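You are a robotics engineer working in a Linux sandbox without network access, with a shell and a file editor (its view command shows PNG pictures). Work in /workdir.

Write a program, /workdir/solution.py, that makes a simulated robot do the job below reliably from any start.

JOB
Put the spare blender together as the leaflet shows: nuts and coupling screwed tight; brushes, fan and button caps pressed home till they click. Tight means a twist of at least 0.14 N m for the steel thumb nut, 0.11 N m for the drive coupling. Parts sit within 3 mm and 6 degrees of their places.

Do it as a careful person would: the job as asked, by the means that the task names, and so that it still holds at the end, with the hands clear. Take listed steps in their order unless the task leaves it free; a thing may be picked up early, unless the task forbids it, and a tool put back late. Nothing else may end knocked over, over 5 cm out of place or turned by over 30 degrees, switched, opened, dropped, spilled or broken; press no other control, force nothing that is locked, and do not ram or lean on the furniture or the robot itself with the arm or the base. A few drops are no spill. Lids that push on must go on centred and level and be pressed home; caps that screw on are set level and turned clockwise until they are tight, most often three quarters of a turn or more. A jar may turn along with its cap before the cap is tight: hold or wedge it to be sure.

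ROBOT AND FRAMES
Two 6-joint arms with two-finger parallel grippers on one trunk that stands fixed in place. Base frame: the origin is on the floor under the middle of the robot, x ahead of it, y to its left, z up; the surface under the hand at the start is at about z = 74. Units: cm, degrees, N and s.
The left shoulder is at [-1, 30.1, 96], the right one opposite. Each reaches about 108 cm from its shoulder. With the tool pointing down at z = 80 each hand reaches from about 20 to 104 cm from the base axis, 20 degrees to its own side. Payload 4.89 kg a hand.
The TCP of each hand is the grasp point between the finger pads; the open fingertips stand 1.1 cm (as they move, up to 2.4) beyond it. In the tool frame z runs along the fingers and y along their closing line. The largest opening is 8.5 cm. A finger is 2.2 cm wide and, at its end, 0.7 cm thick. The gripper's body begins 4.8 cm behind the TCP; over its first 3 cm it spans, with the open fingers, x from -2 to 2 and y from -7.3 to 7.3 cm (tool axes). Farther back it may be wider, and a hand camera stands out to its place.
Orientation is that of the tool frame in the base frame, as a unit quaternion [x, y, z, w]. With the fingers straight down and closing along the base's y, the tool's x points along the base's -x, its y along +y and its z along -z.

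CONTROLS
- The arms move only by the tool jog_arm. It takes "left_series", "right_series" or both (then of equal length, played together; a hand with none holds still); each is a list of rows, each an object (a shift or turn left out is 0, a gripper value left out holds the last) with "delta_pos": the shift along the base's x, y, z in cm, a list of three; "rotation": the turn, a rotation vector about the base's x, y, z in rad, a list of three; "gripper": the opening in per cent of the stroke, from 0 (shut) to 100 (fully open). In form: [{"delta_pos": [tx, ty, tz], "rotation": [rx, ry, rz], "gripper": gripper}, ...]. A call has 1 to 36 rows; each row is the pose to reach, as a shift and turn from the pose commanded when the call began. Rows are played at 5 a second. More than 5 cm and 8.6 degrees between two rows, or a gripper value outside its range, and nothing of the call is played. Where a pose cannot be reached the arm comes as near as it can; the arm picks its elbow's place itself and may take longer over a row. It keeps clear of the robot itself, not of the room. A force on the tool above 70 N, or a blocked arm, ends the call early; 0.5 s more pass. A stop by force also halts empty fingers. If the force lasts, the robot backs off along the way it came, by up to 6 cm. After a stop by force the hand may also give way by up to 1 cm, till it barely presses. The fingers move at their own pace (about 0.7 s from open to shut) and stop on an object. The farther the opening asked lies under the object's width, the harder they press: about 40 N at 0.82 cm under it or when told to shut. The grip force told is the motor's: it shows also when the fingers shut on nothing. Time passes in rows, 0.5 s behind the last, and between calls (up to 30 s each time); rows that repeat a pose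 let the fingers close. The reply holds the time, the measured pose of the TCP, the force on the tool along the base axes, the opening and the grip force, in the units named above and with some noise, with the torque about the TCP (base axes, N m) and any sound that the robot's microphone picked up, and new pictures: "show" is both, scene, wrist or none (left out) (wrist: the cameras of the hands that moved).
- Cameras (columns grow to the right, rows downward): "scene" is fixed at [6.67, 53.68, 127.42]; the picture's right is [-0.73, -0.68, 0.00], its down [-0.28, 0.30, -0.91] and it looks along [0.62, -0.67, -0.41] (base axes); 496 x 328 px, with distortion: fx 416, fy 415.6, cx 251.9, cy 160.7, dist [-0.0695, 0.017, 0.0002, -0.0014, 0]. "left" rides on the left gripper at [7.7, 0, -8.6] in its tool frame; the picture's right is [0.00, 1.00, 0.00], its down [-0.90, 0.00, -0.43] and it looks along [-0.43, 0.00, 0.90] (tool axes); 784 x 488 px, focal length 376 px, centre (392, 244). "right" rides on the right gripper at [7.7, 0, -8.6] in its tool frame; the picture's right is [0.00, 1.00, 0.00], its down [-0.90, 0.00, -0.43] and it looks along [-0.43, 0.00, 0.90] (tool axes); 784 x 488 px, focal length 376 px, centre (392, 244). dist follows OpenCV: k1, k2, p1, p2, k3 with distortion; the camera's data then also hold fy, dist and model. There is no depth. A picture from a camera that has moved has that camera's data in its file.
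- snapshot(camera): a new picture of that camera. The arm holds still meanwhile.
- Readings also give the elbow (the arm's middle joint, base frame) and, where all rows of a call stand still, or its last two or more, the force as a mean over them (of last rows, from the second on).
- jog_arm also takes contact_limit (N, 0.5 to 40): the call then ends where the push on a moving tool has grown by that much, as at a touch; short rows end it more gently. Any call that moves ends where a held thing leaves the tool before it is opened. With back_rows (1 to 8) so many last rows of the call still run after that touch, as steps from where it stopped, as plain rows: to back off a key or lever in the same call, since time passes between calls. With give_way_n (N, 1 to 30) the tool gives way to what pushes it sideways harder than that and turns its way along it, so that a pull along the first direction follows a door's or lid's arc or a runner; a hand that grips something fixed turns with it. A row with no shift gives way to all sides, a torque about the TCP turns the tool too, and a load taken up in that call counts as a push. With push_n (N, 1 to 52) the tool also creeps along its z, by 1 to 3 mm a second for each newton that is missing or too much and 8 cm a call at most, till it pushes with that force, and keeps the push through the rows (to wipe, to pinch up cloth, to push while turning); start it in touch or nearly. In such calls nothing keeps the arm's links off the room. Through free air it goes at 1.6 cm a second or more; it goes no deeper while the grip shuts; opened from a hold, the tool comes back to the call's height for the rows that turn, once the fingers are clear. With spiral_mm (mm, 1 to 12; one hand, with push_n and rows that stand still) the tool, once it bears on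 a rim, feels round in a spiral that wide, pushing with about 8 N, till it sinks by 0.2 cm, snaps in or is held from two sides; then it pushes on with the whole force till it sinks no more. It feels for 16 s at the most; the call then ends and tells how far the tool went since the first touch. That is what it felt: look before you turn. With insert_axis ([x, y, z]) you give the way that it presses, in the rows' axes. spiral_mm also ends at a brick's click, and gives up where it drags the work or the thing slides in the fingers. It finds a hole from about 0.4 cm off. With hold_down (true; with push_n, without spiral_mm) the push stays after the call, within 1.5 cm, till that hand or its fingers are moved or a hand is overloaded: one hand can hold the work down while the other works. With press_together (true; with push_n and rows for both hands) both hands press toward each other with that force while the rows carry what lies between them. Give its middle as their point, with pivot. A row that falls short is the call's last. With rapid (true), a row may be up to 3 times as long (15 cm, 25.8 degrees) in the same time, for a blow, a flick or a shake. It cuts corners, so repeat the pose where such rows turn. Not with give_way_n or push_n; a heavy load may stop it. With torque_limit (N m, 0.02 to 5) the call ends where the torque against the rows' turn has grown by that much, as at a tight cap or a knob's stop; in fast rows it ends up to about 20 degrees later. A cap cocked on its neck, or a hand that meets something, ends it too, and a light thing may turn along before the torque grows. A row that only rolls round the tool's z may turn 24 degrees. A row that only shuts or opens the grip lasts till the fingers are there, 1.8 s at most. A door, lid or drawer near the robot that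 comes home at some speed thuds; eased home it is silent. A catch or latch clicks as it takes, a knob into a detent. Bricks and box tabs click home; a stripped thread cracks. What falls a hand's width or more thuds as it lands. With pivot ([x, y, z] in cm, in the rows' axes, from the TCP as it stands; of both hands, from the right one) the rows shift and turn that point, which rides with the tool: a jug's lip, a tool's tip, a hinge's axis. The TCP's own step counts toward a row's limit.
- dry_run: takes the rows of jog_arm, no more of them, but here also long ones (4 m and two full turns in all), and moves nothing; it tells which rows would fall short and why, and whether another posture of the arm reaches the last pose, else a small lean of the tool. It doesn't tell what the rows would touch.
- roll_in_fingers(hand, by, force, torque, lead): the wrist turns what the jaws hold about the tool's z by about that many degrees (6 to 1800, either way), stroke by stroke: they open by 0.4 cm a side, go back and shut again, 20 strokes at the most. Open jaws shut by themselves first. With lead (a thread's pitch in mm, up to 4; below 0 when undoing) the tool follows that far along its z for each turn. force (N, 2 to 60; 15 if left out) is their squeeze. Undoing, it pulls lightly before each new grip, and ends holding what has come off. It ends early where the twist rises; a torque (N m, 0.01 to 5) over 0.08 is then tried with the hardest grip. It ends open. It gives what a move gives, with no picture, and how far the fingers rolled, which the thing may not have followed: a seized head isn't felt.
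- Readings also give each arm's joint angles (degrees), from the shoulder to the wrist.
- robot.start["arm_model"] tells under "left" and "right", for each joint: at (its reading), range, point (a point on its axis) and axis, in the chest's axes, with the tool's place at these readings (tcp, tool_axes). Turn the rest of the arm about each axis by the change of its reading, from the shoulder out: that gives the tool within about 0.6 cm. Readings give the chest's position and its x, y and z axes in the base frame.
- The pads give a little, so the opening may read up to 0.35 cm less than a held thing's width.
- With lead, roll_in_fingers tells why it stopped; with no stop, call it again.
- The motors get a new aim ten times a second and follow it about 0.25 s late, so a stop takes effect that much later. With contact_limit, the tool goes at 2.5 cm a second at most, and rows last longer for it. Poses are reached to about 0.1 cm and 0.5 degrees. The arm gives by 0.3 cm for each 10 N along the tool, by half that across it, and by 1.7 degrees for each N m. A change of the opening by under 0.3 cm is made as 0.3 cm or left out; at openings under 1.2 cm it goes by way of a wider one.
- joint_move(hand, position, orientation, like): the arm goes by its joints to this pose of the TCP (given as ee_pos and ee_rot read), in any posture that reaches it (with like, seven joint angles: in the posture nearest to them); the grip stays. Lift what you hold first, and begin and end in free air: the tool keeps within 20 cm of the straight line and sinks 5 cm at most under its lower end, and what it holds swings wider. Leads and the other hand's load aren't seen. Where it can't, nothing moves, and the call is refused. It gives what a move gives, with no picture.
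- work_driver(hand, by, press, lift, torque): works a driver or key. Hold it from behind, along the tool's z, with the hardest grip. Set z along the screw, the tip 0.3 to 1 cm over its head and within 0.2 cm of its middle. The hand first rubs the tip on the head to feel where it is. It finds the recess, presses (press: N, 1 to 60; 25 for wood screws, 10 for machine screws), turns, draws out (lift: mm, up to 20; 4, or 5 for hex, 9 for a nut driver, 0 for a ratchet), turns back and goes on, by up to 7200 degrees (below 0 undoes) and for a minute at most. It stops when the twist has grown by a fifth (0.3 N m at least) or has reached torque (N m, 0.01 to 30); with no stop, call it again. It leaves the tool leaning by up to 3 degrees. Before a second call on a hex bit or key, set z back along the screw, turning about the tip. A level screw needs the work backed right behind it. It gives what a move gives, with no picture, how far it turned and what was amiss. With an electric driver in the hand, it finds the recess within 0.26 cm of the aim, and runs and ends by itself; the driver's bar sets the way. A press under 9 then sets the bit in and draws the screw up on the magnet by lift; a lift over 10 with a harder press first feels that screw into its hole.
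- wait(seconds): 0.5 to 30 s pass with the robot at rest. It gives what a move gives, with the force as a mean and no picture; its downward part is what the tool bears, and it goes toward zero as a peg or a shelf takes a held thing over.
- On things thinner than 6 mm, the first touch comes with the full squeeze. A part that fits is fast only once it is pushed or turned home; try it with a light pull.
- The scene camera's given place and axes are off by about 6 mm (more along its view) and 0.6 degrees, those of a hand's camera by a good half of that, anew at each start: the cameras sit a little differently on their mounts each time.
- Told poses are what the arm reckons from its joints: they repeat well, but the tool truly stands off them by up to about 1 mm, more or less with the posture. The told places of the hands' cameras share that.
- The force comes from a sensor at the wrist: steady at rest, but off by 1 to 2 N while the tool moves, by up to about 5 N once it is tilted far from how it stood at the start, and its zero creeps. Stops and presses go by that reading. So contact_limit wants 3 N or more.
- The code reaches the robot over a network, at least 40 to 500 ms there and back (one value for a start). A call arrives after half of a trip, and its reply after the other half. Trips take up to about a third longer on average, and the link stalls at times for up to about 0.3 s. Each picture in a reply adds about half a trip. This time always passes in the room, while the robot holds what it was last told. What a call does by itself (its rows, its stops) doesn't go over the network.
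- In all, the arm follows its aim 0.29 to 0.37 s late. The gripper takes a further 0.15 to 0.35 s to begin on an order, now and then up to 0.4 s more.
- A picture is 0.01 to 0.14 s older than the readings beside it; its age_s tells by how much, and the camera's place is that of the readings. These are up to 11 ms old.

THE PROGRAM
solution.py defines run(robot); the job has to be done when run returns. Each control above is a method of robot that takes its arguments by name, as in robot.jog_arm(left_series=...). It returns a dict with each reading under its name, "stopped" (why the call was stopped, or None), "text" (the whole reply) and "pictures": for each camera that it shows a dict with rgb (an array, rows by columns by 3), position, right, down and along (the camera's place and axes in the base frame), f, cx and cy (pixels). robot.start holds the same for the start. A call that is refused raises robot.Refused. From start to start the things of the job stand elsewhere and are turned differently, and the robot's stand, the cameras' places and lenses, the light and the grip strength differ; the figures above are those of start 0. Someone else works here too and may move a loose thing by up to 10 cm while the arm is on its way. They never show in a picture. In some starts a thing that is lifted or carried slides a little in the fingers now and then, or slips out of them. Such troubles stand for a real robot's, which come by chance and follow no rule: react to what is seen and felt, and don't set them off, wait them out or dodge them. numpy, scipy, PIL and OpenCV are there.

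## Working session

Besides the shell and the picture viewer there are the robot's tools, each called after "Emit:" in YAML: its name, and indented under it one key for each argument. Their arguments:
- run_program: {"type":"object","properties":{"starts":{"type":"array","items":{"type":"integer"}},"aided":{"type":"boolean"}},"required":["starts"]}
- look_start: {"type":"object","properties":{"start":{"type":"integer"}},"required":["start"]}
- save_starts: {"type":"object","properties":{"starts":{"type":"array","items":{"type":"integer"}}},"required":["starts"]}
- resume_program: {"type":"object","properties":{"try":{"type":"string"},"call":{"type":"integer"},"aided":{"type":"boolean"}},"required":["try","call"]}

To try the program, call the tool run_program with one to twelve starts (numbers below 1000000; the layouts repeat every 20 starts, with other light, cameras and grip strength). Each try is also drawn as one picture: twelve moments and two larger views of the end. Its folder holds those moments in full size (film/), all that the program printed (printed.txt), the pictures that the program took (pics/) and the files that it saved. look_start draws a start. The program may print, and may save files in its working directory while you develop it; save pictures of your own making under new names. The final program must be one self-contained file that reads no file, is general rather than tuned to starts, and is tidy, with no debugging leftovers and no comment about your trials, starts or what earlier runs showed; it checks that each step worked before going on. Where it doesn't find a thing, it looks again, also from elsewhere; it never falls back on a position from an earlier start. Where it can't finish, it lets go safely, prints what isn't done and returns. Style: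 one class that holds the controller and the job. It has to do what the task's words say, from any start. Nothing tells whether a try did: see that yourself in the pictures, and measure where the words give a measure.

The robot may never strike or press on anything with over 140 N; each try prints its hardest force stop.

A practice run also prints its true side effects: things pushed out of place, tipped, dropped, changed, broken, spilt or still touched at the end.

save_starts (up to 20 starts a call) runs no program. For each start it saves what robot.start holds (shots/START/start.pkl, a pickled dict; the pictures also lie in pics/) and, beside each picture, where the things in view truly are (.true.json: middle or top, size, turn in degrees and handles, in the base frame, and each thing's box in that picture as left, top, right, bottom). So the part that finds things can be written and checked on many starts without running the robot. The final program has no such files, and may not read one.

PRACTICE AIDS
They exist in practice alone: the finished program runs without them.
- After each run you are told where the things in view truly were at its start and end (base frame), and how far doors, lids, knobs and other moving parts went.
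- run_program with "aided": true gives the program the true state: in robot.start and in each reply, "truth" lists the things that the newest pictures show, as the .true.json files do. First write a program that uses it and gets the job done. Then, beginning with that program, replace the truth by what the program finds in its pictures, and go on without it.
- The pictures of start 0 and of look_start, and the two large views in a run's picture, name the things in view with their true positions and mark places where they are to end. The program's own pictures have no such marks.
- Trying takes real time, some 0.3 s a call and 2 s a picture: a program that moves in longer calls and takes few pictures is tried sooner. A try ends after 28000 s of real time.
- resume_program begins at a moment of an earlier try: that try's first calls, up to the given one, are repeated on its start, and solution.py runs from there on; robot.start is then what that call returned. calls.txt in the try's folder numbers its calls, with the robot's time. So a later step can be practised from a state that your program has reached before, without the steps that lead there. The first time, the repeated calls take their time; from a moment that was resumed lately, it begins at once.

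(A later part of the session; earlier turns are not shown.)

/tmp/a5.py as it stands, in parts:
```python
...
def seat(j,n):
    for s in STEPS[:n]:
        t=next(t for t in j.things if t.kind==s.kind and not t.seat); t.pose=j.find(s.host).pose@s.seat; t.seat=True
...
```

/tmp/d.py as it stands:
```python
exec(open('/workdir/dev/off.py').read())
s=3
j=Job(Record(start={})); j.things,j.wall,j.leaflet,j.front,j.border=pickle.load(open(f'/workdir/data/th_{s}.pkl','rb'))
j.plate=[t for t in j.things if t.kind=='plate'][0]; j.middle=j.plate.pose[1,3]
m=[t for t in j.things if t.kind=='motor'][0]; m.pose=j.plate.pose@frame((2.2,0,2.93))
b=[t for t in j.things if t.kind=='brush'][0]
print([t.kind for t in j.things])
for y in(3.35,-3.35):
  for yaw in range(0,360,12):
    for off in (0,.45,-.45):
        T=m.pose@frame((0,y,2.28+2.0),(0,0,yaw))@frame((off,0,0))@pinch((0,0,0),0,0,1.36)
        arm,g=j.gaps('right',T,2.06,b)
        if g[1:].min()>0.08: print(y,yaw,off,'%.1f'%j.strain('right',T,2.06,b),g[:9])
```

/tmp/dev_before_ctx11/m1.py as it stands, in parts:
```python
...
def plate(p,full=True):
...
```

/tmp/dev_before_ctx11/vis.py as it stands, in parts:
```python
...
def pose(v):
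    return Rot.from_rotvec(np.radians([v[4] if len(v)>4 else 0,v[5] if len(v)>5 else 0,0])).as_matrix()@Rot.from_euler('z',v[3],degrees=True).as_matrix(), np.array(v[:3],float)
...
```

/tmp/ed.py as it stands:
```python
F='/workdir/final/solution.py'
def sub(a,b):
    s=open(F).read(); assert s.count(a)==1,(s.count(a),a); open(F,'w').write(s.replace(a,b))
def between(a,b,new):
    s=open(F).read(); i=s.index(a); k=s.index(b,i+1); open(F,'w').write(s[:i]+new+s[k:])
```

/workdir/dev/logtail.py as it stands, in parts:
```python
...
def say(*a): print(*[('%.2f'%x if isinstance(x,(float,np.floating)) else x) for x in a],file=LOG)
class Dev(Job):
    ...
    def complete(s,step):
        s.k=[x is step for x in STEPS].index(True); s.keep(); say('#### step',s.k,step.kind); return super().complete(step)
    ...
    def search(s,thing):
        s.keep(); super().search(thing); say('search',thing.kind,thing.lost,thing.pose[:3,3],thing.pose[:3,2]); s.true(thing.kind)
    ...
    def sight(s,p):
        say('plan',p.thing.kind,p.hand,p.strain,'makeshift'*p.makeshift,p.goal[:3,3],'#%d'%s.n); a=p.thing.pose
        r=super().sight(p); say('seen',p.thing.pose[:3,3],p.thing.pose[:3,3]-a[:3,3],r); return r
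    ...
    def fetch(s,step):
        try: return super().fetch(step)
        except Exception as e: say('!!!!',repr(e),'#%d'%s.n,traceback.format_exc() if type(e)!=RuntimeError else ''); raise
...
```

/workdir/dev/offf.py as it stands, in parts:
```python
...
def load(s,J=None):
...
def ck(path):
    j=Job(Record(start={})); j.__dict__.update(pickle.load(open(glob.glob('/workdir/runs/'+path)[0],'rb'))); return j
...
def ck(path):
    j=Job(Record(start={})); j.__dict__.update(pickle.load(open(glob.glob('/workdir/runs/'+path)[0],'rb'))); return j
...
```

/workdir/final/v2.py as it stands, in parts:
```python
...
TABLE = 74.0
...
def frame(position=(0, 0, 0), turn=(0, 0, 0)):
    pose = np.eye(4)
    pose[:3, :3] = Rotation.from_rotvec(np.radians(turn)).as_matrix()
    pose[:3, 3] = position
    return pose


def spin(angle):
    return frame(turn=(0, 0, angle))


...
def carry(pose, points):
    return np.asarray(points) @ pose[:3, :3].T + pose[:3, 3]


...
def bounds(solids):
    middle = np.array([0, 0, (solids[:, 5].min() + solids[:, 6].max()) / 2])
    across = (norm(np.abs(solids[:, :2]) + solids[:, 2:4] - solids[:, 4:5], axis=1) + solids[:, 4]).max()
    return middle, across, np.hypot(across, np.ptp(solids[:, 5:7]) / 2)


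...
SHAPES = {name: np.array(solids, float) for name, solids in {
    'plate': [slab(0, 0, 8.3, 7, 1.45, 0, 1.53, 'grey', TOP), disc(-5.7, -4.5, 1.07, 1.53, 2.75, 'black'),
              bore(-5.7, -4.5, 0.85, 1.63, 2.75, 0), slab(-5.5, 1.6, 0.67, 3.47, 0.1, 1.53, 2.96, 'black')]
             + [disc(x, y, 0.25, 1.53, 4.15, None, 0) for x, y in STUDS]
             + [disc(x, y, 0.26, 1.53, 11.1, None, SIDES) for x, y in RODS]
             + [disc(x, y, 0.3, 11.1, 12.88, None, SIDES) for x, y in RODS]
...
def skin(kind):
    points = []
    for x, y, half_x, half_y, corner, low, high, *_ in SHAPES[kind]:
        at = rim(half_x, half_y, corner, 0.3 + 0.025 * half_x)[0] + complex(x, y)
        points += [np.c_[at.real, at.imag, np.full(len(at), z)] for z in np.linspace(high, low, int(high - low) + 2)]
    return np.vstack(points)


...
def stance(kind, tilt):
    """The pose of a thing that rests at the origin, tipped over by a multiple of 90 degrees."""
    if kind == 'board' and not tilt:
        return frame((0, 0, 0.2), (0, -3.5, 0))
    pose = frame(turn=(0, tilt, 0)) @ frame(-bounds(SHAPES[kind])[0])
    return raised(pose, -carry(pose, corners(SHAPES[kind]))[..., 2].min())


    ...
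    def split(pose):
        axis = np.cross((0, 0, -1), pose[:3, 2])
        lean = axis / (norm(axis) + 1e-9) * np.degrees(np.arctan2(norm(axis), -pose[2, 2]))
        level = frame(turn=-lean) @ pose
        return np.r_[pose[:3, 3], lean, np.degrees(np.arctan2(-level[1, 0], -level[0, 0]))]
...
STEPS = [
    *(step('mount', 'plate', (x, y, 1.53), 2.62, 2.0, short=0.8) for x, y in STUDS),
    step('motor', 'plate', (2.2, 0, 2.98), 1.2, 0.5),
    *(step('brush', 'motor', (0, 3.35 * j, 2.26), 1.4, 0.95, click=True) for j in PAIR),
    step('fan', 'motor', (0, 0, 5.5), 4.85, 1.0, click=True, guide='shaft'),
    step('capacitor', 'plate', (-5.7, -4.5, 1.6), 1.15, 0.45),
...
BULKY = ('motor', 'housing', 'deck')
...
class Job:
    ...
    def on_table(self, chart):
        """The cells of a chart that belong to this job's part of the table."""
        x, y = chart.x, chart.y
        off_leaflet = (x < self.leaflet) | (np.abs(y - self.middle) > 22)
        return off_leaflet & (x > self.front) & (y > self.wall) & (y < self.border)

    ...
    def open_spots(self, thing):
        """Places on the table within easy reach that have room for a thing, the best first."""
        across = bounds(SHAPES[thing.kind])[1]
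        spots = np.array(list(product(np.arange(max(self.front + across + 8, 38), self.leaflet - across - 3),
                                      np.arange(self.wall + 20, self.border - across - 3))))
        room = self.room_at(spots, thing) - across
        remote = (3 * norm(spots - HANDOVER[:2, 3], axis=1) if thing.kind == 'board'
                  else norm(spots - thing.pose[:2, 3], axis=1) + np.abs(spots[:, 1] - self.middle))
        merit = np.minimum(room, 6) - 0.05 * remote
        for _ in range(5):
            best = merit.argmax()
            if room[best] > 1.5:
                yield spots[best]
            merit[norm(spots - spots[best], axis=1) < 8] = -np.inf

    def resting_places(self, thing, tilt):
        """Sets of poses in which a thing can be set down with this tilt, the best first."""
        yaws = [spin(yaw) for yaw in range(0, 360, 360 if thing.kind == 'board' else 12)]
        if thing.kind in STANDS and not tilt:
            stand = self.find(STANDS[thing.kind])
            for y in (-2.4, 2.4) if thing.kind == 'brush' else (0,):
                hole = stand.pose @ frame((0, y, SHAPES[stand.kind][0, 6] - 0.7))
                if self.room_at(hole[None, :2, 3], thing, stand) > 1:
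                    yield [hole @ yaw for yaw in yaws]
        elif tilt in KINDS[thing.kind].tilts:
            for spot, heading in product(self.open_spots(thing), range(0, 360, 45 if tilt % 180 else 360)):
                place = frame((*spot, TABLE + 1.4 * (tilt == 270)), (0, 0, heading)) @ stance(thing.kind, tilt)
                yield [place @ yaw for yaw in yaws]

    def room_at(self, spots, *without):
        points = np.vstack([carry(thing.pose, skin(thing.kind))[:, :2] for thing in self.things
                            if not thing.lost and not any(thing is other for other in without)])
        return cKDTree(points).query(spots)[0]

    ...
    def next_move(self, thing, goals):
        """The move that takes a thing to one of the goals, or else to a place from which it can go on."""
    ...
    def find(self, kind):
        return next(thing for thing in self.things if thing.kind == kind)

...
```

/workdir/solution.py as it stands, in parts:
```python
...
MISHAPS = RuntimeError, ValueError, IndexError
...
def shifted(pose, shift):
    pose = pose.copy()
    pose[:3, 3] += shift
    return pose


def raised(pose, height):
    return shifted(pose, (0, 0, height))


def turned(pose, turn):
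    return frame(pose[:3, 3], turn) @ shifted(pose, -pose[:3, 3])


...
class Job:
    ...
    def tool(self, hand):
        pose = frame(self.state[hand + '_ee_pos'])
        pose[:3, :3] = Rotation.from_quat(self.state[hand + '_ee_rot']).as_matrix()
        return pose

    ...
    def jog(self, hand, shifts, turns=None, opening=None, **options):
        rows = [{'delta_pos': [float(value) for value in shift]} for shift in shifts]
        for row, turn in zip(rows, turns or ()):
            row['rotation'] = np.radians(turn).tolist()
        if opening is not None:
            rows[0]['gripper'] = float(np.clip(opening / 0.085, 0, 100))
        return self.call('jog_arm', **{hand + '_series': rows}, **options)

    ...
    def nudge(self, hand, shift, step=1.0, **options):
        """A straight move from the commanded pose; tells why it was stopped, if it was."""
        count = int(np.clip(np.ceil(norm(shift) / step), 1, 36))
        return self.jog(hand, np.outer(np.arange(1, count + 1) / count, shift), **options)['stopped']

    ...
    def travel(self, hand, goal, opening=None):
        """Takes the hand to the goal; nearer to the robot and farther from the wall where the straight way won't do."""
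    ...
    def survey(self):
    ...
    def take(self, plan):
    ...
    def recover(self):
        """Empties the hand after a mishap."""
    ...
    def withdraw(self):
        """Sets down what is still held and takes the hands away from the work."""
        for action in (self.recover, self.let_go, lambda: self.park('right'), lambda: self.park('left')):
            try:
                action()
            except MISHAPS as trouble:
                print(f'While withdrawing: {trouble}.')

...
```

Emit:
run_program:
  starts: [1,3,6,9,12,15]
  aided: true

```text
start 1: the program ran to its end; ended at 204 s after 104 calls; force stops 0; side effects: none; picture: runs/039_start1/film.png
truly, at the start (base frame, cm): rubber mount middle [48.2, -1.4, 74.7], turned 164.0 degrees; rubber mount middle [78.5, -14.4, 74.7], turned 56.0 degrees; rubber mount middle [54.5, 2.9, 74.7], turned -176.0 degrees; rubber mount middle [68.1, 16.7, 74.7], turned 54.0 degrees; blender motor middle [47.1, -22.5, 79.2], turned -53.0 degrees; circuit board middle [77.9, -6.9, 77.0], turned -63.0 degrees; capacitor middle [62.3, -7.2, 75.6], turned -107.0 degrees; blender housing middle [86.8, 10.3, 78.6], turned -70.0 degrees; blender deck middle [75.6, -38.1, 75.1], turned -89.0 degrees; shaft seal middle [50.4, -10.5, 74.4], turned 63.0 degrees; carbon brush middle [47.6, 2.8, 74.7], turned -83.0 degrees; carbon brush middle [61.9, -33.1, 74.7], turned 34.0 degrees; cooling fan middle [81.0, -23.8, 74.7], turned -110.0 degrees; steel thumb nut middle [55.0, -51.9, 75.0], turned 111.0 degrees; steel thumb nut middle [67.8, -27.5, 75.0], turned 176.0 degrees; drive coupling middle [50.0, -52.8, 75.0], turned 159.0 degrees
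truly, at the end (base frame, cm): rubber mount middle [48.2, -1.4, 74.7], turned 164.0 degrees; rubber mount middle [78.5, -14.4, 74.7], turned 56.0 degrees; rubber mount middle [54.5, 2.9, 74.7], turned -176.0 degrees; rubber mount middle [68.1, 16.7, 74.7], turned 54.0 degrees; blender motor middle [47.1, -22.5, 79.2], turned -53.0 degrees; circuit board middle [77.9, -6.9, 77.0], turned -63.0 degrees; capacitor middle [62.3, -7.2, 75.6], turned -107.0 degrees; blender housing middle [64.0, -17.0, 80.2], turned -90.0 degrees; blender deck middle [75.6, -38.1, 75.1], turned -89.0 degrees; shaft seal middle [50.4, -10.5, 74.4], turned 63.0 degrees; carbon brush middle [47.6, 2.8, 74.7], turned -83.0 degrees; carbon brush middle [61.9, -33.1, 74.7], turned 34.0 degrees; cooling fan middle [81.0, -23.8, 74.7], turned -110.0 degrees; steel thumb nut middle [55.0, -51.9, 75.0], turned 111.0 degrees; drive coupling middle [50.0, -52.8, 75.0], turned 159.0 degrees; green button cap middle [49.1, -46.0, 74.6], turned 38.0 degrees
recovered

start 3: the program ran to its end; ended at 431 s after 154 calls; force stops 0; side effects: none; picture: runs/039_start3/film.png
truly, at the start (base frame, cm): rubber mount middle [48.6, -17.6, 74.7], turned 161.0 degrees; rubber mount middle [72.6, -6.0, 74.7], turned -129.0 degrees; rubber mount middle [43.0, 7.6, 74.7], turned 161.0 degrees; rubber mount middle [69.7, -28.4, 74.7], turned 112.0 degrees; blender motor middle [80.6, -28.6, 79.2], turned -104.0 degrees; circuit board middle [77.2, -7.0, 77.0], turned -97.0 degrees; capacitor middle [49.5, 13.5, 75.6], turned 134.0 degrees; blender housing middle [75.5, 14.8, 78.6], turned -87.0 degrees; blender deck middle [78.8, -47.3, 75.1], turned -96.0 degrees; shaft seal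 middle [62.4, 10.9, 74.4], turned 72.0 degrees; carbon brush middle [75.6, 0.9, 74.7], turned 53.0 degrees; carbon brush middle [61.1, 6.0, 74.7], turned 96.0 degrees; cooling fan middle [79.8, -16.9, 74.7], turned -132.0 degrees; steel thumb nut middle [59.8, -34.9, 75.0], turned 37.0 degrees; steel thumb nut middle [57.9, -41.8, 75.0], turned 157.0 degrees; drive coupling middle [50.3, -36.1, 75.0], turned -105.0 degrees
truly, at the end (base frame, cm): rubber mount middle [48.6, -17.6, 74.7], turned 161.0 degrees; rubber mount middle [72.6, -6.0, 74.7], turned -129.0 degrees; rubber mount middle [43.0, 7.6, 74.7], turned 161.0 degrees; rubber mount middle [69.7, -28.4, 74.7], turned 112.0 degrees; blender motor middle [80.6, -28.6, 79.2], turned -104.0 degrees; circuit board middle [77.2, -7.0, 77.0], turned -97.0 degrees; capacitor middle [49.5, 13.5, 75.6], turned 134.0 degrees; blender housing middle [70.5, 7.6, 81.0], turned -15.0 degrees; blender deck middle [78.8, -47.3, 75.1], turned -96.0 degrees; shaft seal middle [62.4, 10.9, 74.4], turned 72.0 degrees; carbon brush middle [75.6, 0.9, 74.7], turned 53.0 degrees; carbon brush middle [61.1, 6.0, 74.7], turned 96.0 degrees; cooling fan middle [79.8, -16.9, 74.7], turned -132.0 degrees; steel thumb nut middle [59.8, -34.9, 75.0], turned 37.0 degrees; steel thumb nut middle [57.9, -41.8, 75.0], turned 157.0 degrees; drive coupling middle [50.3, -36.1, 75.0], turned -105.0 degrees
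Mishap with the housing: no hand can get at the housing.
Mishap with the housing: no hand can get at the housing.
Mishap with the housing: no hand can get at the housing.
Mishap with the housing: no hand can get at the housing.
Mishap with the housing: no hand can get at the housing.
Mishap with the housing: no hand can get at the housing.
Mishap with the housing: no hand can get at the housing.
Mishap with the housing: no hand can get at the housing.
Mishap with the housing: no hand can get at the housing.
Mishap with the housing: no hand can get at the housing.
FAILED RuntimeError('the housing could not be put in')

start 6: the program ran to its end; ended at 224 s after 105 calls; force stops 0; side effects: none; picture: runs/039_start6/film.png
truly, at the start (base frame, cm): rubber mount middle [64.4, 4.9, 74.7], turned 100.0 degrees; rubber mount middle [37.0, 3.0, 74.7], turned 119.0 degrees; rubber mount middle [41.6, -18.9, 74.7], turned 73.0 degrees; rubber mount middle [65.1, 1.2, 74.7], turned 23.0 degrees; blender motor middle [69.9, -36.5, 79.2], turned -65.0 degrees; circuit board middle [74.7, -11.6, 77.0], turned -86.0 degrees; capacitor middle [56.0, 6.2, 75.6], turned -39.0 degrees; blender housing middle [81.6, 10.2, 78.6], turned 107.0 degrees; blender deck middle [71.6, -51.6, 75.1], turned -89.0 degrees; shaft seal middle [59.0, 13.5, 74.4], turned -73.0 degrees; carbon brush middle [52.0, -9.7, 74.7], turned 63.0 degrees; carbon brush middle [68.4, -8.9, 74.7], turned 114.0 degrees; cooling fan middle [76.5, -21.2, 74.7], turned -92.0 degrees; steel thumb nut middle [63.5, -5.9, 75.0], turned -18.0 degrees; steel thumb nut middle [73.2, -27.8, 75.0], turned -46.0 degrees; drive coupling middle [57.5, -53.3, 75.0], turned -140.0 degrees
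truly, at the end (base frame, cm): rubber mount middle [64.4, 4.9, 74.7], turned 100.0 degrees; rubber mount middle [37.0, 3.0, 74.7], turned 119.0 degrees; rubber mount middle [41.6, -18.9, 74.7], turned 73.0 degrees; rubber mount middle [65.1, 1.2, 74.7], turned 23.0 degrees; blender motor middle [69.9, -36.5, 79.2], turned -65.0 degrees; circuit board middle [74.7, -11.6, 77.0], turned -86.0 degrees; capacitor middle [56.0, 6.2, 75.6], turned -39.0 degrees; blender housing middle [59.0, -22.0, 80.2], turned 90.0 degrees; blender deck middle [71.7, -51.6, 75.1], turned -89.0 degrees; shaft seal middle [59.0, 13.5, 74.4], turned -73.0 degrees; carbon brush middle [52.0, -9.7, 74.7], turned 63.0 degrees; carbon brush middle [68.4, -8.9, 74.7], turned 114.0 degrees; cooling fan middle [76.5, -21.2, 74.7], turned -92.0 degrees; steel thumb nut middle [63.5, -5.9, 75.0], turned -18.0 degrees; drive coupling middle [61.8, -55.7, 75.0], turned -146.0 degrees; green button cap middle [42.6, -29.5, 74.6], turned 5.0 degrees
recovered

start 9: the program ran to its end; ended at 225 s after 107 calls; force stops 0; side effects: none; picture: runs/039_start9/film.png
truly, at the start (base frame, cm): rubber mount middle [58.2, -25.3, 74.7], turned 138.0 degrees; rubber mount middle [78.2, -15.0, 74.7], turned 4.0 degrees; rubber mount middle [52.7, 0.7, 74.7], turned 60.0 degrees; rubber mount middle [59.1, 2.5, 74.7], turned -126.0 degrees; blender motor middle [89.1, -41.6, 79.1], turned -86.0 degrees; circuit board middle [90.8, -11.5, 77.0], turned -95.0 degrees; capacitor middle [57.3, -29.5, 75.6], turned 169.0 degrees; blender housing middle [81.6, 4.7, 78.6], turned -108.0 degrees; blender deck middle [88.4, -57.7, 75.1], turned -90.0 degrees; shaft seal middle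 [86.0, -22.6, 74.4], turned 100.0 degrees; carbon brush middle [85.5, -15.5, 74.7], turned 151.0 degrees; carbon brush middle [82.8, -9.9, 74.7], turned 26.0 degrees; cooling fan middle [53.6, -18.9, 74.7], turned -73.0 degrees; steel thumb nut middle [81.5, -40.6, 75.0], turned -57.0 degrees; steel thumb nut middle [63.8, -38.4, 75.0], turned -174.0 degrees; drive coupling middle [68.7, -38.4, 75.0], turned 64.0 degrees
truly, at the end (base frame, cm): rubber mount middle [58.2, -25.3, 74.7], turned 138.0 degrees; rubber mount middle [78.2, -15.0, 74.7], turned 4.0 degrees; rubber mount middle [52.7, 0.7, 74.7], turned 60.0 degrees; rubber mount middle [59.1, 2.5, 74.7], turned -126.0 degrees; blender motor middle [89.1, -41.6, 79.1], turned -86.0 degrees; circuit board middle [90.8, -11.5, 77.0], turned -95.0 degrees; capacitor middle [57.3, -29.5, 75.6], turned 169.0 degrees; blender housing middle [74.0, -27.1, 80.2], turned 90.0 degrees; blender deck middle [88.4, -57.7, 75.1], turned -90.0 degrees; shaft seal middle [86.0, -22.6, 74.4], turned 100.0 degrees; carbon brush middle [85.5, -15.5, 74.7], turned 151.0 degrees; carbon brush middle [82.8, -9.9, 74.7], turned 26.0 degrees; cooling fan middle [53.6, -18.9, 74.7], turned -73.0 degrees; steel thumb nut middle [63.8, -38.4, 75.0], turned -174.0 degrees; drive coupling middle [68.7, -38.4, 75.0], turned 64.0 degrees; green button cap middle [70.7, -45.9, 74.6], turned 133.0 degrees
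recovered

start 12: the program ran to its end; ended at 210 s after 100 calls; force stops 0; side effects: none; picture: runs/039_start12/film.png
truly, at the start (base frame, cm): rubber mount middle [55.9, 20.2, 74.7], turned 73.0 degrees; rubber mount middle [48.1, -15.0, 74.7], turned 38.0 degrees; rubber mount middle [74.9, -7.7, 74.7], turned 105.0 degrees; rubber mount middle [76.6, -2.3, 74.7], turned -155.0 degrees; blender motor middle [78.3, -31.2, 79.2], turned 118.0 degrees; circuit board middle [79.0, -9.4, 77.0], turned -88.0 degrees; capacitor middle [53.5, -2.7, 75.6], turned 131.0 degrees; blender housing middle [76.4, 10.0, 78.6], turned -102.0 degrees; blender deck middle [77.5, -46.0, 75.1], turned -90.0 degrees; shaft seal middle [50.0, 21.8, 74.4], turned 138.0 degrees; carbon brush middle [58.0, 12.5, 74.7], turned -16.0 degrees; carbon brush middle [63.1, 16.1, 74.7], turned -7.0 degrees; cooling fan middle [80.0, -18.8, 74.7], turned -88.0 degrees; steel thumb nut middle [40.3, -31.1, 75.0], turned 102.0 degrees; steel thumb nut middle [62.6, -51.6, 75.0], turned -27.0 degrees; drive coupling middle [56.5, -29.3, 75.0], turned -25.0 degrees
truly, at the end (base frame, cm): rubber mount middle [55.9, 20.2, 74.7], turned 73.0 degrees; rubber mount middle [48.1, -15.0, 74.7], turned 38.0 degrees; rubber mount middle [74.9, -7.7, 74.7], turned 105.0 degrees; rubber mount middle [76.6, -2.3, 74.7], turned -155.0 degrees; blender motor middle [78.3, -31.2, 79.2], turned 118.0 degrees; circuit board middle [79.0, -9.4, 77.0], turned -88.0 degrees; capacitor middle [53.5, -2.7, 75.6], turned 131.0 degrees; blender housing middle [64.0, -17.0, 80.2], turned 90.0 degrees; blender deck middle [77.5, -46.0, 75.1], turned -90.0 degrees; shaft seal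 middle [50.0, 21.8, 74.4], turned 138.0 degrees; carbon brush middle [58.8, 15.3, 74.7], turned -106.0 degrees; carbon brush middle [63.1, 16.1, 74.7], turned -7.0 degrees; cooling fan middle [80.0, -18.8, 74.7], turned -88.0 degrees; steel thumb nut middle [40.3, -31.1, 75.0], turned 102.0 degrees; steel thumb nut middle [62.6, -51.6, 75.0], turned -27.0 degrees; drive coupling middle [56.5, -29.3, 75.0], turned -25.0 degrees
recovered

start 15: the program crashed; ended at 95 s after 67 calls; force stops 0; side effects: none; picture: runs/039_start15/film.png
truly, at the start (base frame, cm): rubber mount middle [64.4, 12.0, 74.7], turned -100.0 degrees; rubber mount middle [60.4, 12.3, 74.7], turned -76.0 degrees; rubber mount middle [51.5, -13.4, 74.7], turned -3.0 degrees; rubber mount middle [47.2, 14.7, 74.7], turned 10.0 degrees; blender motor middle [55.6, -31.1, 79.2], turned -122.0 degrees; circuit board middle [82.7, -10.0, 77.0], turned -80.0 degrees; capacitor middle [75.3, -7.7, 75.6], turned 33.0 degrees; blender housing middle [76.9, 16.4, 78.6], turned -82.0 degrees; blender deck middle [76.2, -48.8, 75.1], turned 8.0 degrees; shaft seal middle [51.9, -0.5, 74.4], turned -58.0 degrees; carbon brush middle [43.0, 9.8, 74.7], turned -50.0 degrees; carbon brush middle [63.4, -30.9, 74.7], turned -100.0 degrees; cooling fan middle [71.2, -33.3, 74.7], turned -49.0 degrees; steel thumb nut middle [82.7, -35.2, 75.0], turned 153.0 degrees; steel thumb nut middle [79.6, -29.1, 75.0], turned -70.0 degrees; drive coupling middle [78.3, -22.9, 75.0], turned -23.0 degrees
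truly, at the end (base frame, cm): rubber mount middle [64.4, 12.0, 74.7], turned -100.0 degrees; rubber mount middle [60.4, 12.3, 74.7], turned -76.0 degrees; rubber mount middle [51.5, -13.4, 74.7], turned -3.0 degrees; rubber mount middle [47.2, 14.7, 74.7], turned 10.0 degrees; blender motor middle [55.6, -31.1, 79.2], turned -122.0 degrees; circuit board middle [82.7, -10.0, 77.0], turned -80.0 degrees; capacitor middle [75.3, -7.7, 75.6], turned 33.0 degrees; blender housing middle [78.1, 8.2, 78.6], turned -82.0 degrees; blender deck middle [76.2, -48.8, 75.1], turned 8.0 degrees; shaft seal middle [51.9, -0.5, 74.4], turned -58.0 degrees; carbon brush middle [43.0, 9.8, 74.7], turned -50.0 degrees; carbon brush middle [63.4, -30.9, 74.7], turned -100.0 degrees; cooling fan middle [71.2, -33.3, 74.7], turned -49.0 degrees; steel thumb nut middle [82.7, -35.2, 75.0], turned 153.0 degrees; steel thumb nut middle [79.6, -29.1, 75.0], turned -70.0 degrees; drive coupling middle [78.3, -22.9, 75.0], turned -23.0 degrees
Traceback (most recent call last):
  File "solution.py", line 1824, in run
    plan=j.fetch(st); h=plan.thing; spots=list(j.open_spots(h)); say('spots',spots)
  File "solution.py", line 1809, in fetch
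    try: return super().fetch(step)
                ~~~~~~~~~~~~~^^^^^^
  File "solution.py", line 1655, in fetch
    self.take(plan)
    ~~~~~~~~~^^^^^^
  File "solution.py", line 1413, in take
    self.check_grip()
    ~~~~~~~~~~~~~~~^^
  File "solution.py", line 1462, in check_grip
    raise RuntimeError(f'the {self.load.thing.kind} is not in the fingers')
RuntimeError: the housing is not in the fingers
```

```bash
cd /workdir; cp final/v2.py solution.py; for s in 1 3 6 9 12 15; do echo "== $s"; grep -a -v "^align\|checkpoint\|touch$" runs/039_start$s/log.txt | cut -c1-190 | head -$([ $s = 3 ] && echo 12 || echo 24); done
```

```text
== 1
plan housing right 3.03  [ 64.07 -16.85  75.6 ] #48
seen [86.83 10.35 74.05] [ 0.1  -0.12  0.  ] True
   grip 0.00 #55 p [79.29  7.39 83.15] F [-0.1 -0.2  0.7] w 0.35 g 46.90
spots []
drop [89.43  7.44 84.06] [-0.56  0.63  0.53] [-1  0  0]
#### step 10 housing
search housing False [88.91  9.37 74.15] [ 0. -0.  1.]
   TRUTH [([89.0, 9.2, 78.6], 0, -65.0)]
plan housing right 3.18  [ 64.07 -16.85  75.6 ] #71
seen [89.03  9.27 74.05] [ 0.12 -0.1  -0.09] True
   grip 0.00 #89 p [81.74  5.75 83.13] F [0.  0.4 0.5] w 0.35 g 46.90
hold [-0.02  0.02  0.02] [-0.04  0.05 -0.03] True
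enter True [ 64.07 -16.77  75.6 ] off [-0.   -0.05  0.06]
   grip 1.40 #98 p [ 55.91 -16.78  84.73] F [0.6 0.3 0.6] w 1.40 g 0.00
placed housing [ 64.07 -16.77  75.6 ] 0.00
   TRUTH [([64.0, -17.0, 80.2], 0, -90.0)]
== 3
plan housing right 2.68  [ 63.98 -17.07  75.6 ] #48
seen [75.51 14.69 74.01] [ 0.05  0.01 -0.1 ] True
   grip 0.00 #57 p [77.91  8.03 83.13] F [-1.2  0.   1.2] w 0.37 g 40.00
spots []
drop [73.82 -0.6  84.06] [-0.63  0.56  0.53] [-1  0  0]
#### step 10 housing
search housing False [73.92  4.48 81.12] [-0.77  0.64  0.  ]
   TRUTH [([70.5, 7.6, 81.0], 90, -15.0)]
!!!! RuntimeError('no hand can get at the housing') #73 
search housing False [73.92  4.5  81.13] [-0.77  0.64  0.  ]
   TRUTH [([70.5, 7.6, 81.0], 90, -15.0)]
!!!! RuntimeError('no hand can get at the housing') #82 
== 6
plan housing right 2.75  [ 58.97 -21.97  75.6 ] #48
seen [81.5  10.3  74.01] [ 0.01  0.03 -0.1 ] True
   grip 0.00 #62 p [73.76  7.89 83.08] F [-0.8 -0.5  0.5] w 0.36 g 43.60
spots [array([ 46.77, -43.  ])]
drop [ 47.56 -46.82  84.06] [-0.17  0.83  0.53] [-1  0  0]
#### step 10 housing
search housing False [ 46.67 -53.08  73.95] [-0.  0.  1.]
   TRUTH [([46.7, -53.1, 78.6], 0, 99.0)]
plan housing right 3.53  [ 58.97 -21.97  75.6 ] #76
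seen [ 46.64 -53.08  74.01] [-0.03  0.    0.06] True
   grip 0.00 #90 p [ 47.45 -46.08  83.13] F [-0.5 -0.7  0.4] w 0.36 g 43.90
hold [-0.05 -0.01  0.04] [-0.1   0.22  0.17] True
enter True [ 58.98 -21.95  75.6 ] off [ 0.02  0.02 -0.04]
   grip 1.40 #99 p [ 60.86 -15.12  84.73] F [-0.6 -1.   0.9] w 1.40 g 0.00
placed housing [ 58.98 -21.95  75.6 ] 0.00
   TRUTH [([59.0, -22.0, 80.2], 0, 90.0)]
== 9
plan housing right 2.55  [ 73.99 -27.04  75.6 ] #48
seen [81.58  4.62 74.02] [-0.05 -0.01 -0.01] True
   grip 0.00 #59 p [81.32 -2.48 83.09] F [-0.2  0.2  0.6] w 0.35 g 35.10
spots [array([ 54.02, -48.75])]
drop [ 56.61 -51.66  84.06] [-0.56  0.63  0.53] [-1  0  0]
#### step 10 housing
search housing False [ 55.05 -51.11  74.07] [-0.  0.  1.]
   TRUTH [([55.1, -51.1, 78.6], 0, 127.0)]
plan housing right 2.43  [ 73.99 -27.04  75.6 ] #73
seen [ 55.04 -51.16  74.02] [-0.01 -0.05 -0.04] True
   grip 0.00 #92 p [ 52.54 -44.46  83.15] F [-0.3  1.3 -0.6] w 0.35 g 34.50
hold [ 0.02 -0.04 -0.08] [-0.4   0.08 -0.04] True
enter True [ 73.96 -27.04  75.6 ] off [-0.01 -0.01  0.09]
   grip 1.40 #101 p [ 75.96 -20.24  84.74] F [-0.7  0.5 -0.4] w 1.41 g 0.10
placed housing [ 73.96 -27.04  75.6 ] 0.00
   TRUTH [([74.0, -27.1, 80.2], 0, 90.0)]
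== 12
plan housing right 2.51  [ 64.06 -17.09  75.6 ] #48
seen [76.51  9.91 74.02] [ 0.02  0.01 -0.  ] True
   grip 0.00 #55 p [77.08  2.83 83.19] F [-0.2 -0.1 -0.4] w 0.36 g 37.70
spots [array([44.52,  8.  ])]
drop [46.25 11.49 84.06] [-0.38 -0.76  0.53] [-1  0  0]
#### step 10 housing
search housing False [47.51 11.3  74.03] [-0.  0.  1.]
   TRUTH [([47.4, 11.3, 78.6], 0, -134.0)]
plan housing right 2.29  [ 64.06 -17.09  75.6 ] #69
seen [47.49 11.3  74.01] [-0.02 -0.   -0.02] True
   grip 0.00 #83 p [41.23  7.8  83.14] F [ 0.7  0.3 -0.3] w 0.36 g 37.60
hold [ 0.09  0.   -0.26] [-0.71  0.32  0.1 ] True
enter True [ 64.04 -17.08  75.6 ] off [-0.03  0.04  0.2 ]
   grip 1.40 #94 p [ 66.09 -10.21  84.72] F [-0.1  0.  -0.2] w 1.40 g 0.10
placed housing [ 64.04 -17.08  75.6 ] 0.00
   TRUTH [([64.0, -17.0, 80.2], 0, 90.0)]
== 15
plan housing right 2.80  [ 63.97 -16.99  75.6 ] #48
seen [76.83 16.38 74.03] [ 0.05 -0.   -0.06] True
   grip 0.00 #67 p [68.77 15.31 83.21] F [-0.3 -0.3  0.3] w 0.00 g 37.00
!!!! RuntimeError('the housing is not in the fingers') #67 
```

```bash
cd /workdir; cat > /tmp/e2.py <<'E'
exec(open('/tmp/ed.py').read())
sub("""        across = bounds(SHAPES[thing.kind])[1]
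        spots =""","""        across = min(bounds(SHAPES[thing.kind])[1], 7)
        spots =""")
sub("""                yield [place @ yaw for yaw in yaws]

""",'''                places = [place @ yaw for yaw in yaws if thing.kind not in BULKY or self.fits_in(thing, place @ yaw)]
                if places:
                    yield places

    def fits_in(self, thing, pose):
        """Tells whether a thing in this pose stays on the table and off all others."""
        x, y, _ = carry(pose, skin(thing.kind)).T
        return self.on_table(Record(x=x + 1, y=y + 1)).all() and self.room_at(np.c_[x, y], thing).min() > 1

''')
E
python /tmp/e2.py; cat > /tmp/a7.py <<'E'
exec(open('/workdir/dev/offf.py').read())
for s in (1,3,6,9,12):
    f=sorted(glob.glob(f'/workdir/runs/039_start{s}/ck_*.pkl'),key=lambda f:int(f.split('_')[-1][:-4]))[-1]
    j=ck(f.split('runs/')[1]); h=j.find('housing'); P=h.pose.copy(); h.lost=False
    goals=[j.plate.pose@STEPS[10].seat@spin(y) for y in (0,180)]
    print(s,P[:2,3],[len(p) for p in j.resting_places(h,0)],list(j.open_spots(h)))
    for tilt in (90,270):
        out=[]
        for yaw in range(0,360,45):
            h.pose=frame((*P[:2,3],TABLE),(0,0,yaw))@stance('housing',tilt); t=time.time(); p=j.next_move(h,goals)
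            out.append('%s %.0fs'%(p and '%s %.0f z%.0f'%(p.hand[0],p.strain,p.goal[2,2]),time.time()-t))
        print('  ',tilt,out)
E
time python /tmp/a7.py
```

```text
1 [89.03  9.27] [28, 14, 14] [array([77.5,  9. ]), array([41.5, 15. ]), array([55.5, 15. ])]
   90 ['r 13 z1 0s', 'l 61 z0 0s', 'l 61 z0 0s', 'l 61 z0 0s', 'l 22 z1 0s', 'r 12 z1 0s', 'r 12 z1 0s', 'r 14 z1 0s']
   270 ['r 12 z1 0s', 'r 11 z1 0s', 'r 11 z1 0s', 'l 147 z-0 1s', 'l 147 z-0 1s', 'l 146 z-0 1s', 'l 22 z1 0s', 'r 12 z1 0s']
3 [73.93  4.52] [14, 28, 4] [array([76.25, 15.75]), array([ 41.25, -27.25]), array([41.25, -3.25]), array([49.25, -0.25])]
   90 ['r 12 z1 0s', 'r 12 z1 0s', 'l 61 z0 0s', 'l 18 z1 0s', 'l 17 z1 1s', 'r 12 z1 0s', 'r 12 z1 0s', 'r 12 z1 0s']
   270 ['r 11 z1 0s', 'r 11 z1 0s', 'r 11 z1 0s', 'r 12 z1 0s', 'l 146 z-0 1s', 'l 17 z1 0s', 'l 17 z1 1s', 'r 11 z1 0s']
6 [ 46.64 -53.08] [30, 30] [array([ 46., -43.]), array([ 38., -43.]), array([ 38., -10.])]
   90 ['None 2s', 'None 2s', 'l 63 z0 1s', 'r 12 z1 0s', 'r 11 z1 0s', 'r 11 z1 0s', 'l 20 z1 0s', 'None 2s']
   270 ['l 20 z1 0s', 'r 140 z-0 2s', 'r 140 z-0 2s', 'l 148 z-0 2s', 'l 148 z-0 2s', 'r 11 z1 0s', 'r 11 z1 0s', 'r 11 z1 0s']
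9 [ 55.04 -51.16] [30, 30, 18, 4] [array([ 53.75, -48.75]), array([ 50.75, -40.75]), array([82.75,  4.25]), array([61.75, -8.75])]
   90 ['r 51 z0 1s', 'r 50 z0 1s', 'l 64 z0 1s', 'r 11 z1 1s', 'r 11 z1 0s', 'r 11 z1 0s', 'l 19 z1 0s', 'r 13 z1 0s']
   270 ['l 19 z1 0s', 'r 13 z1 0s', 'l 149 z-0 2s', 'r 140 z-0 3s', 'l 149 z-0 2s', 'r 11 z1 1s', 'r 11 z1 0s', 'r 11 z1 0s']
12 [47.49 11.3 ] [30, 30, 30, 10] [array([44.25,  8.  ]), array([41.25,  0.  ]), array([77.25, 12.  ]), array([41.25, -8.  ])]
   90 ['r 11 z1 0s', 'r 11 z1 0s', 'r 12 z1 0s', 'l 17 z1 1s', 'r 19 z1 1s', 'r 11 z1 0s', 'r 11 z1 0s', 'r 11 z1 0s']
   270 ['r 11 z1 0s', 'r 11 z1 0s', 'r 11 z1 0s', 'r 11 z1 0s', 'r 11 z1 0s', 'l 17 z1 1s', 'l 22 z1 1s', 'r 11 z1 0s']
real	0m57.728s
user	0m57.807s
sys	0m0.044s
```

```bash
cd /workdir; cat > dev/x21.py <<'E'

def retry(j,f):
    for _ in range(5):
        try: j.recover(); return f()
        except MISHAPS as e: say('retry',repr(e))
def run(robot):
    j=Dev(robot); j.survey(); s=int(os.getcwd().split('start')[-1]) if 'start' in os.getcwd() else 0
    rng=np.random.default_rng(s); mode='housing' if s<8 else 'deck' if s<14 else 'motor'
    if mode=='housing':
        st=STEPS[10]; h=j.find('housing'); tilt=(90,270)[s%2]
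        def lay():
            if h.lost: j.search(h)
            ps=[p for p in j.resting_places(h,tilt)]; rng.shuffle(ps)
            plan=next(p for p in (j.plan(h,h.pose,q,(45,),['right']) for q in ps) if p)
            if not j.sight(plan): raise RuntimeError('moved')
            j.take(plan); j.travel('right',raised(plan.goal@inverse(j.load.hold),2)); return plan.goal
        P=retry(j,lay); say('laid',P[:3,2:4].T)
        j.load=None; j.jog('right',np.zeros((3,3)),opening=3); j.nudge('right',-7*j.tool('right')[:3,2],3); j.nudge('right',(0,0,14),3)
    else:
        if mode=='deck': j.complete(STEPS[10])
        st=STEPS[11 if mode=='deck' else 4]; plan=retry(j,lambda:j.fetch(st)); h=plan.thing
        a=rng.uniform(0,6.3); r=3.5 if mode=='deck' else 2
        P=turned(shifted(plan.goal,(r*np.cos(a),r*np.sin(a),3.8 if mode=='deck' else 5)),(0,0,rng.uniform(-20,20)))
        j.travel('right',P@inverse(j.load.hold)); j.load=None; j.jog('right',np.zeros((3,3)),opening=8); j.nudge('right',(0,0,8),3)
    h.pose,h.lost,h.fallen=P,True,True
    try:
        if mode=='motor': plan=retry(j,lambda:j.fetch(st)); print('motor held' if plan else 'motor lost')
        else: j.complete(st); print('recovered')
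    except Exception as e: say(traceback.format_exc()); print('FAILED',repr(e))
    j.withdraw()
E
cat final/solution.py dev/logtail.py dev/x21.py > solution.py
```

```text
(no output)
```

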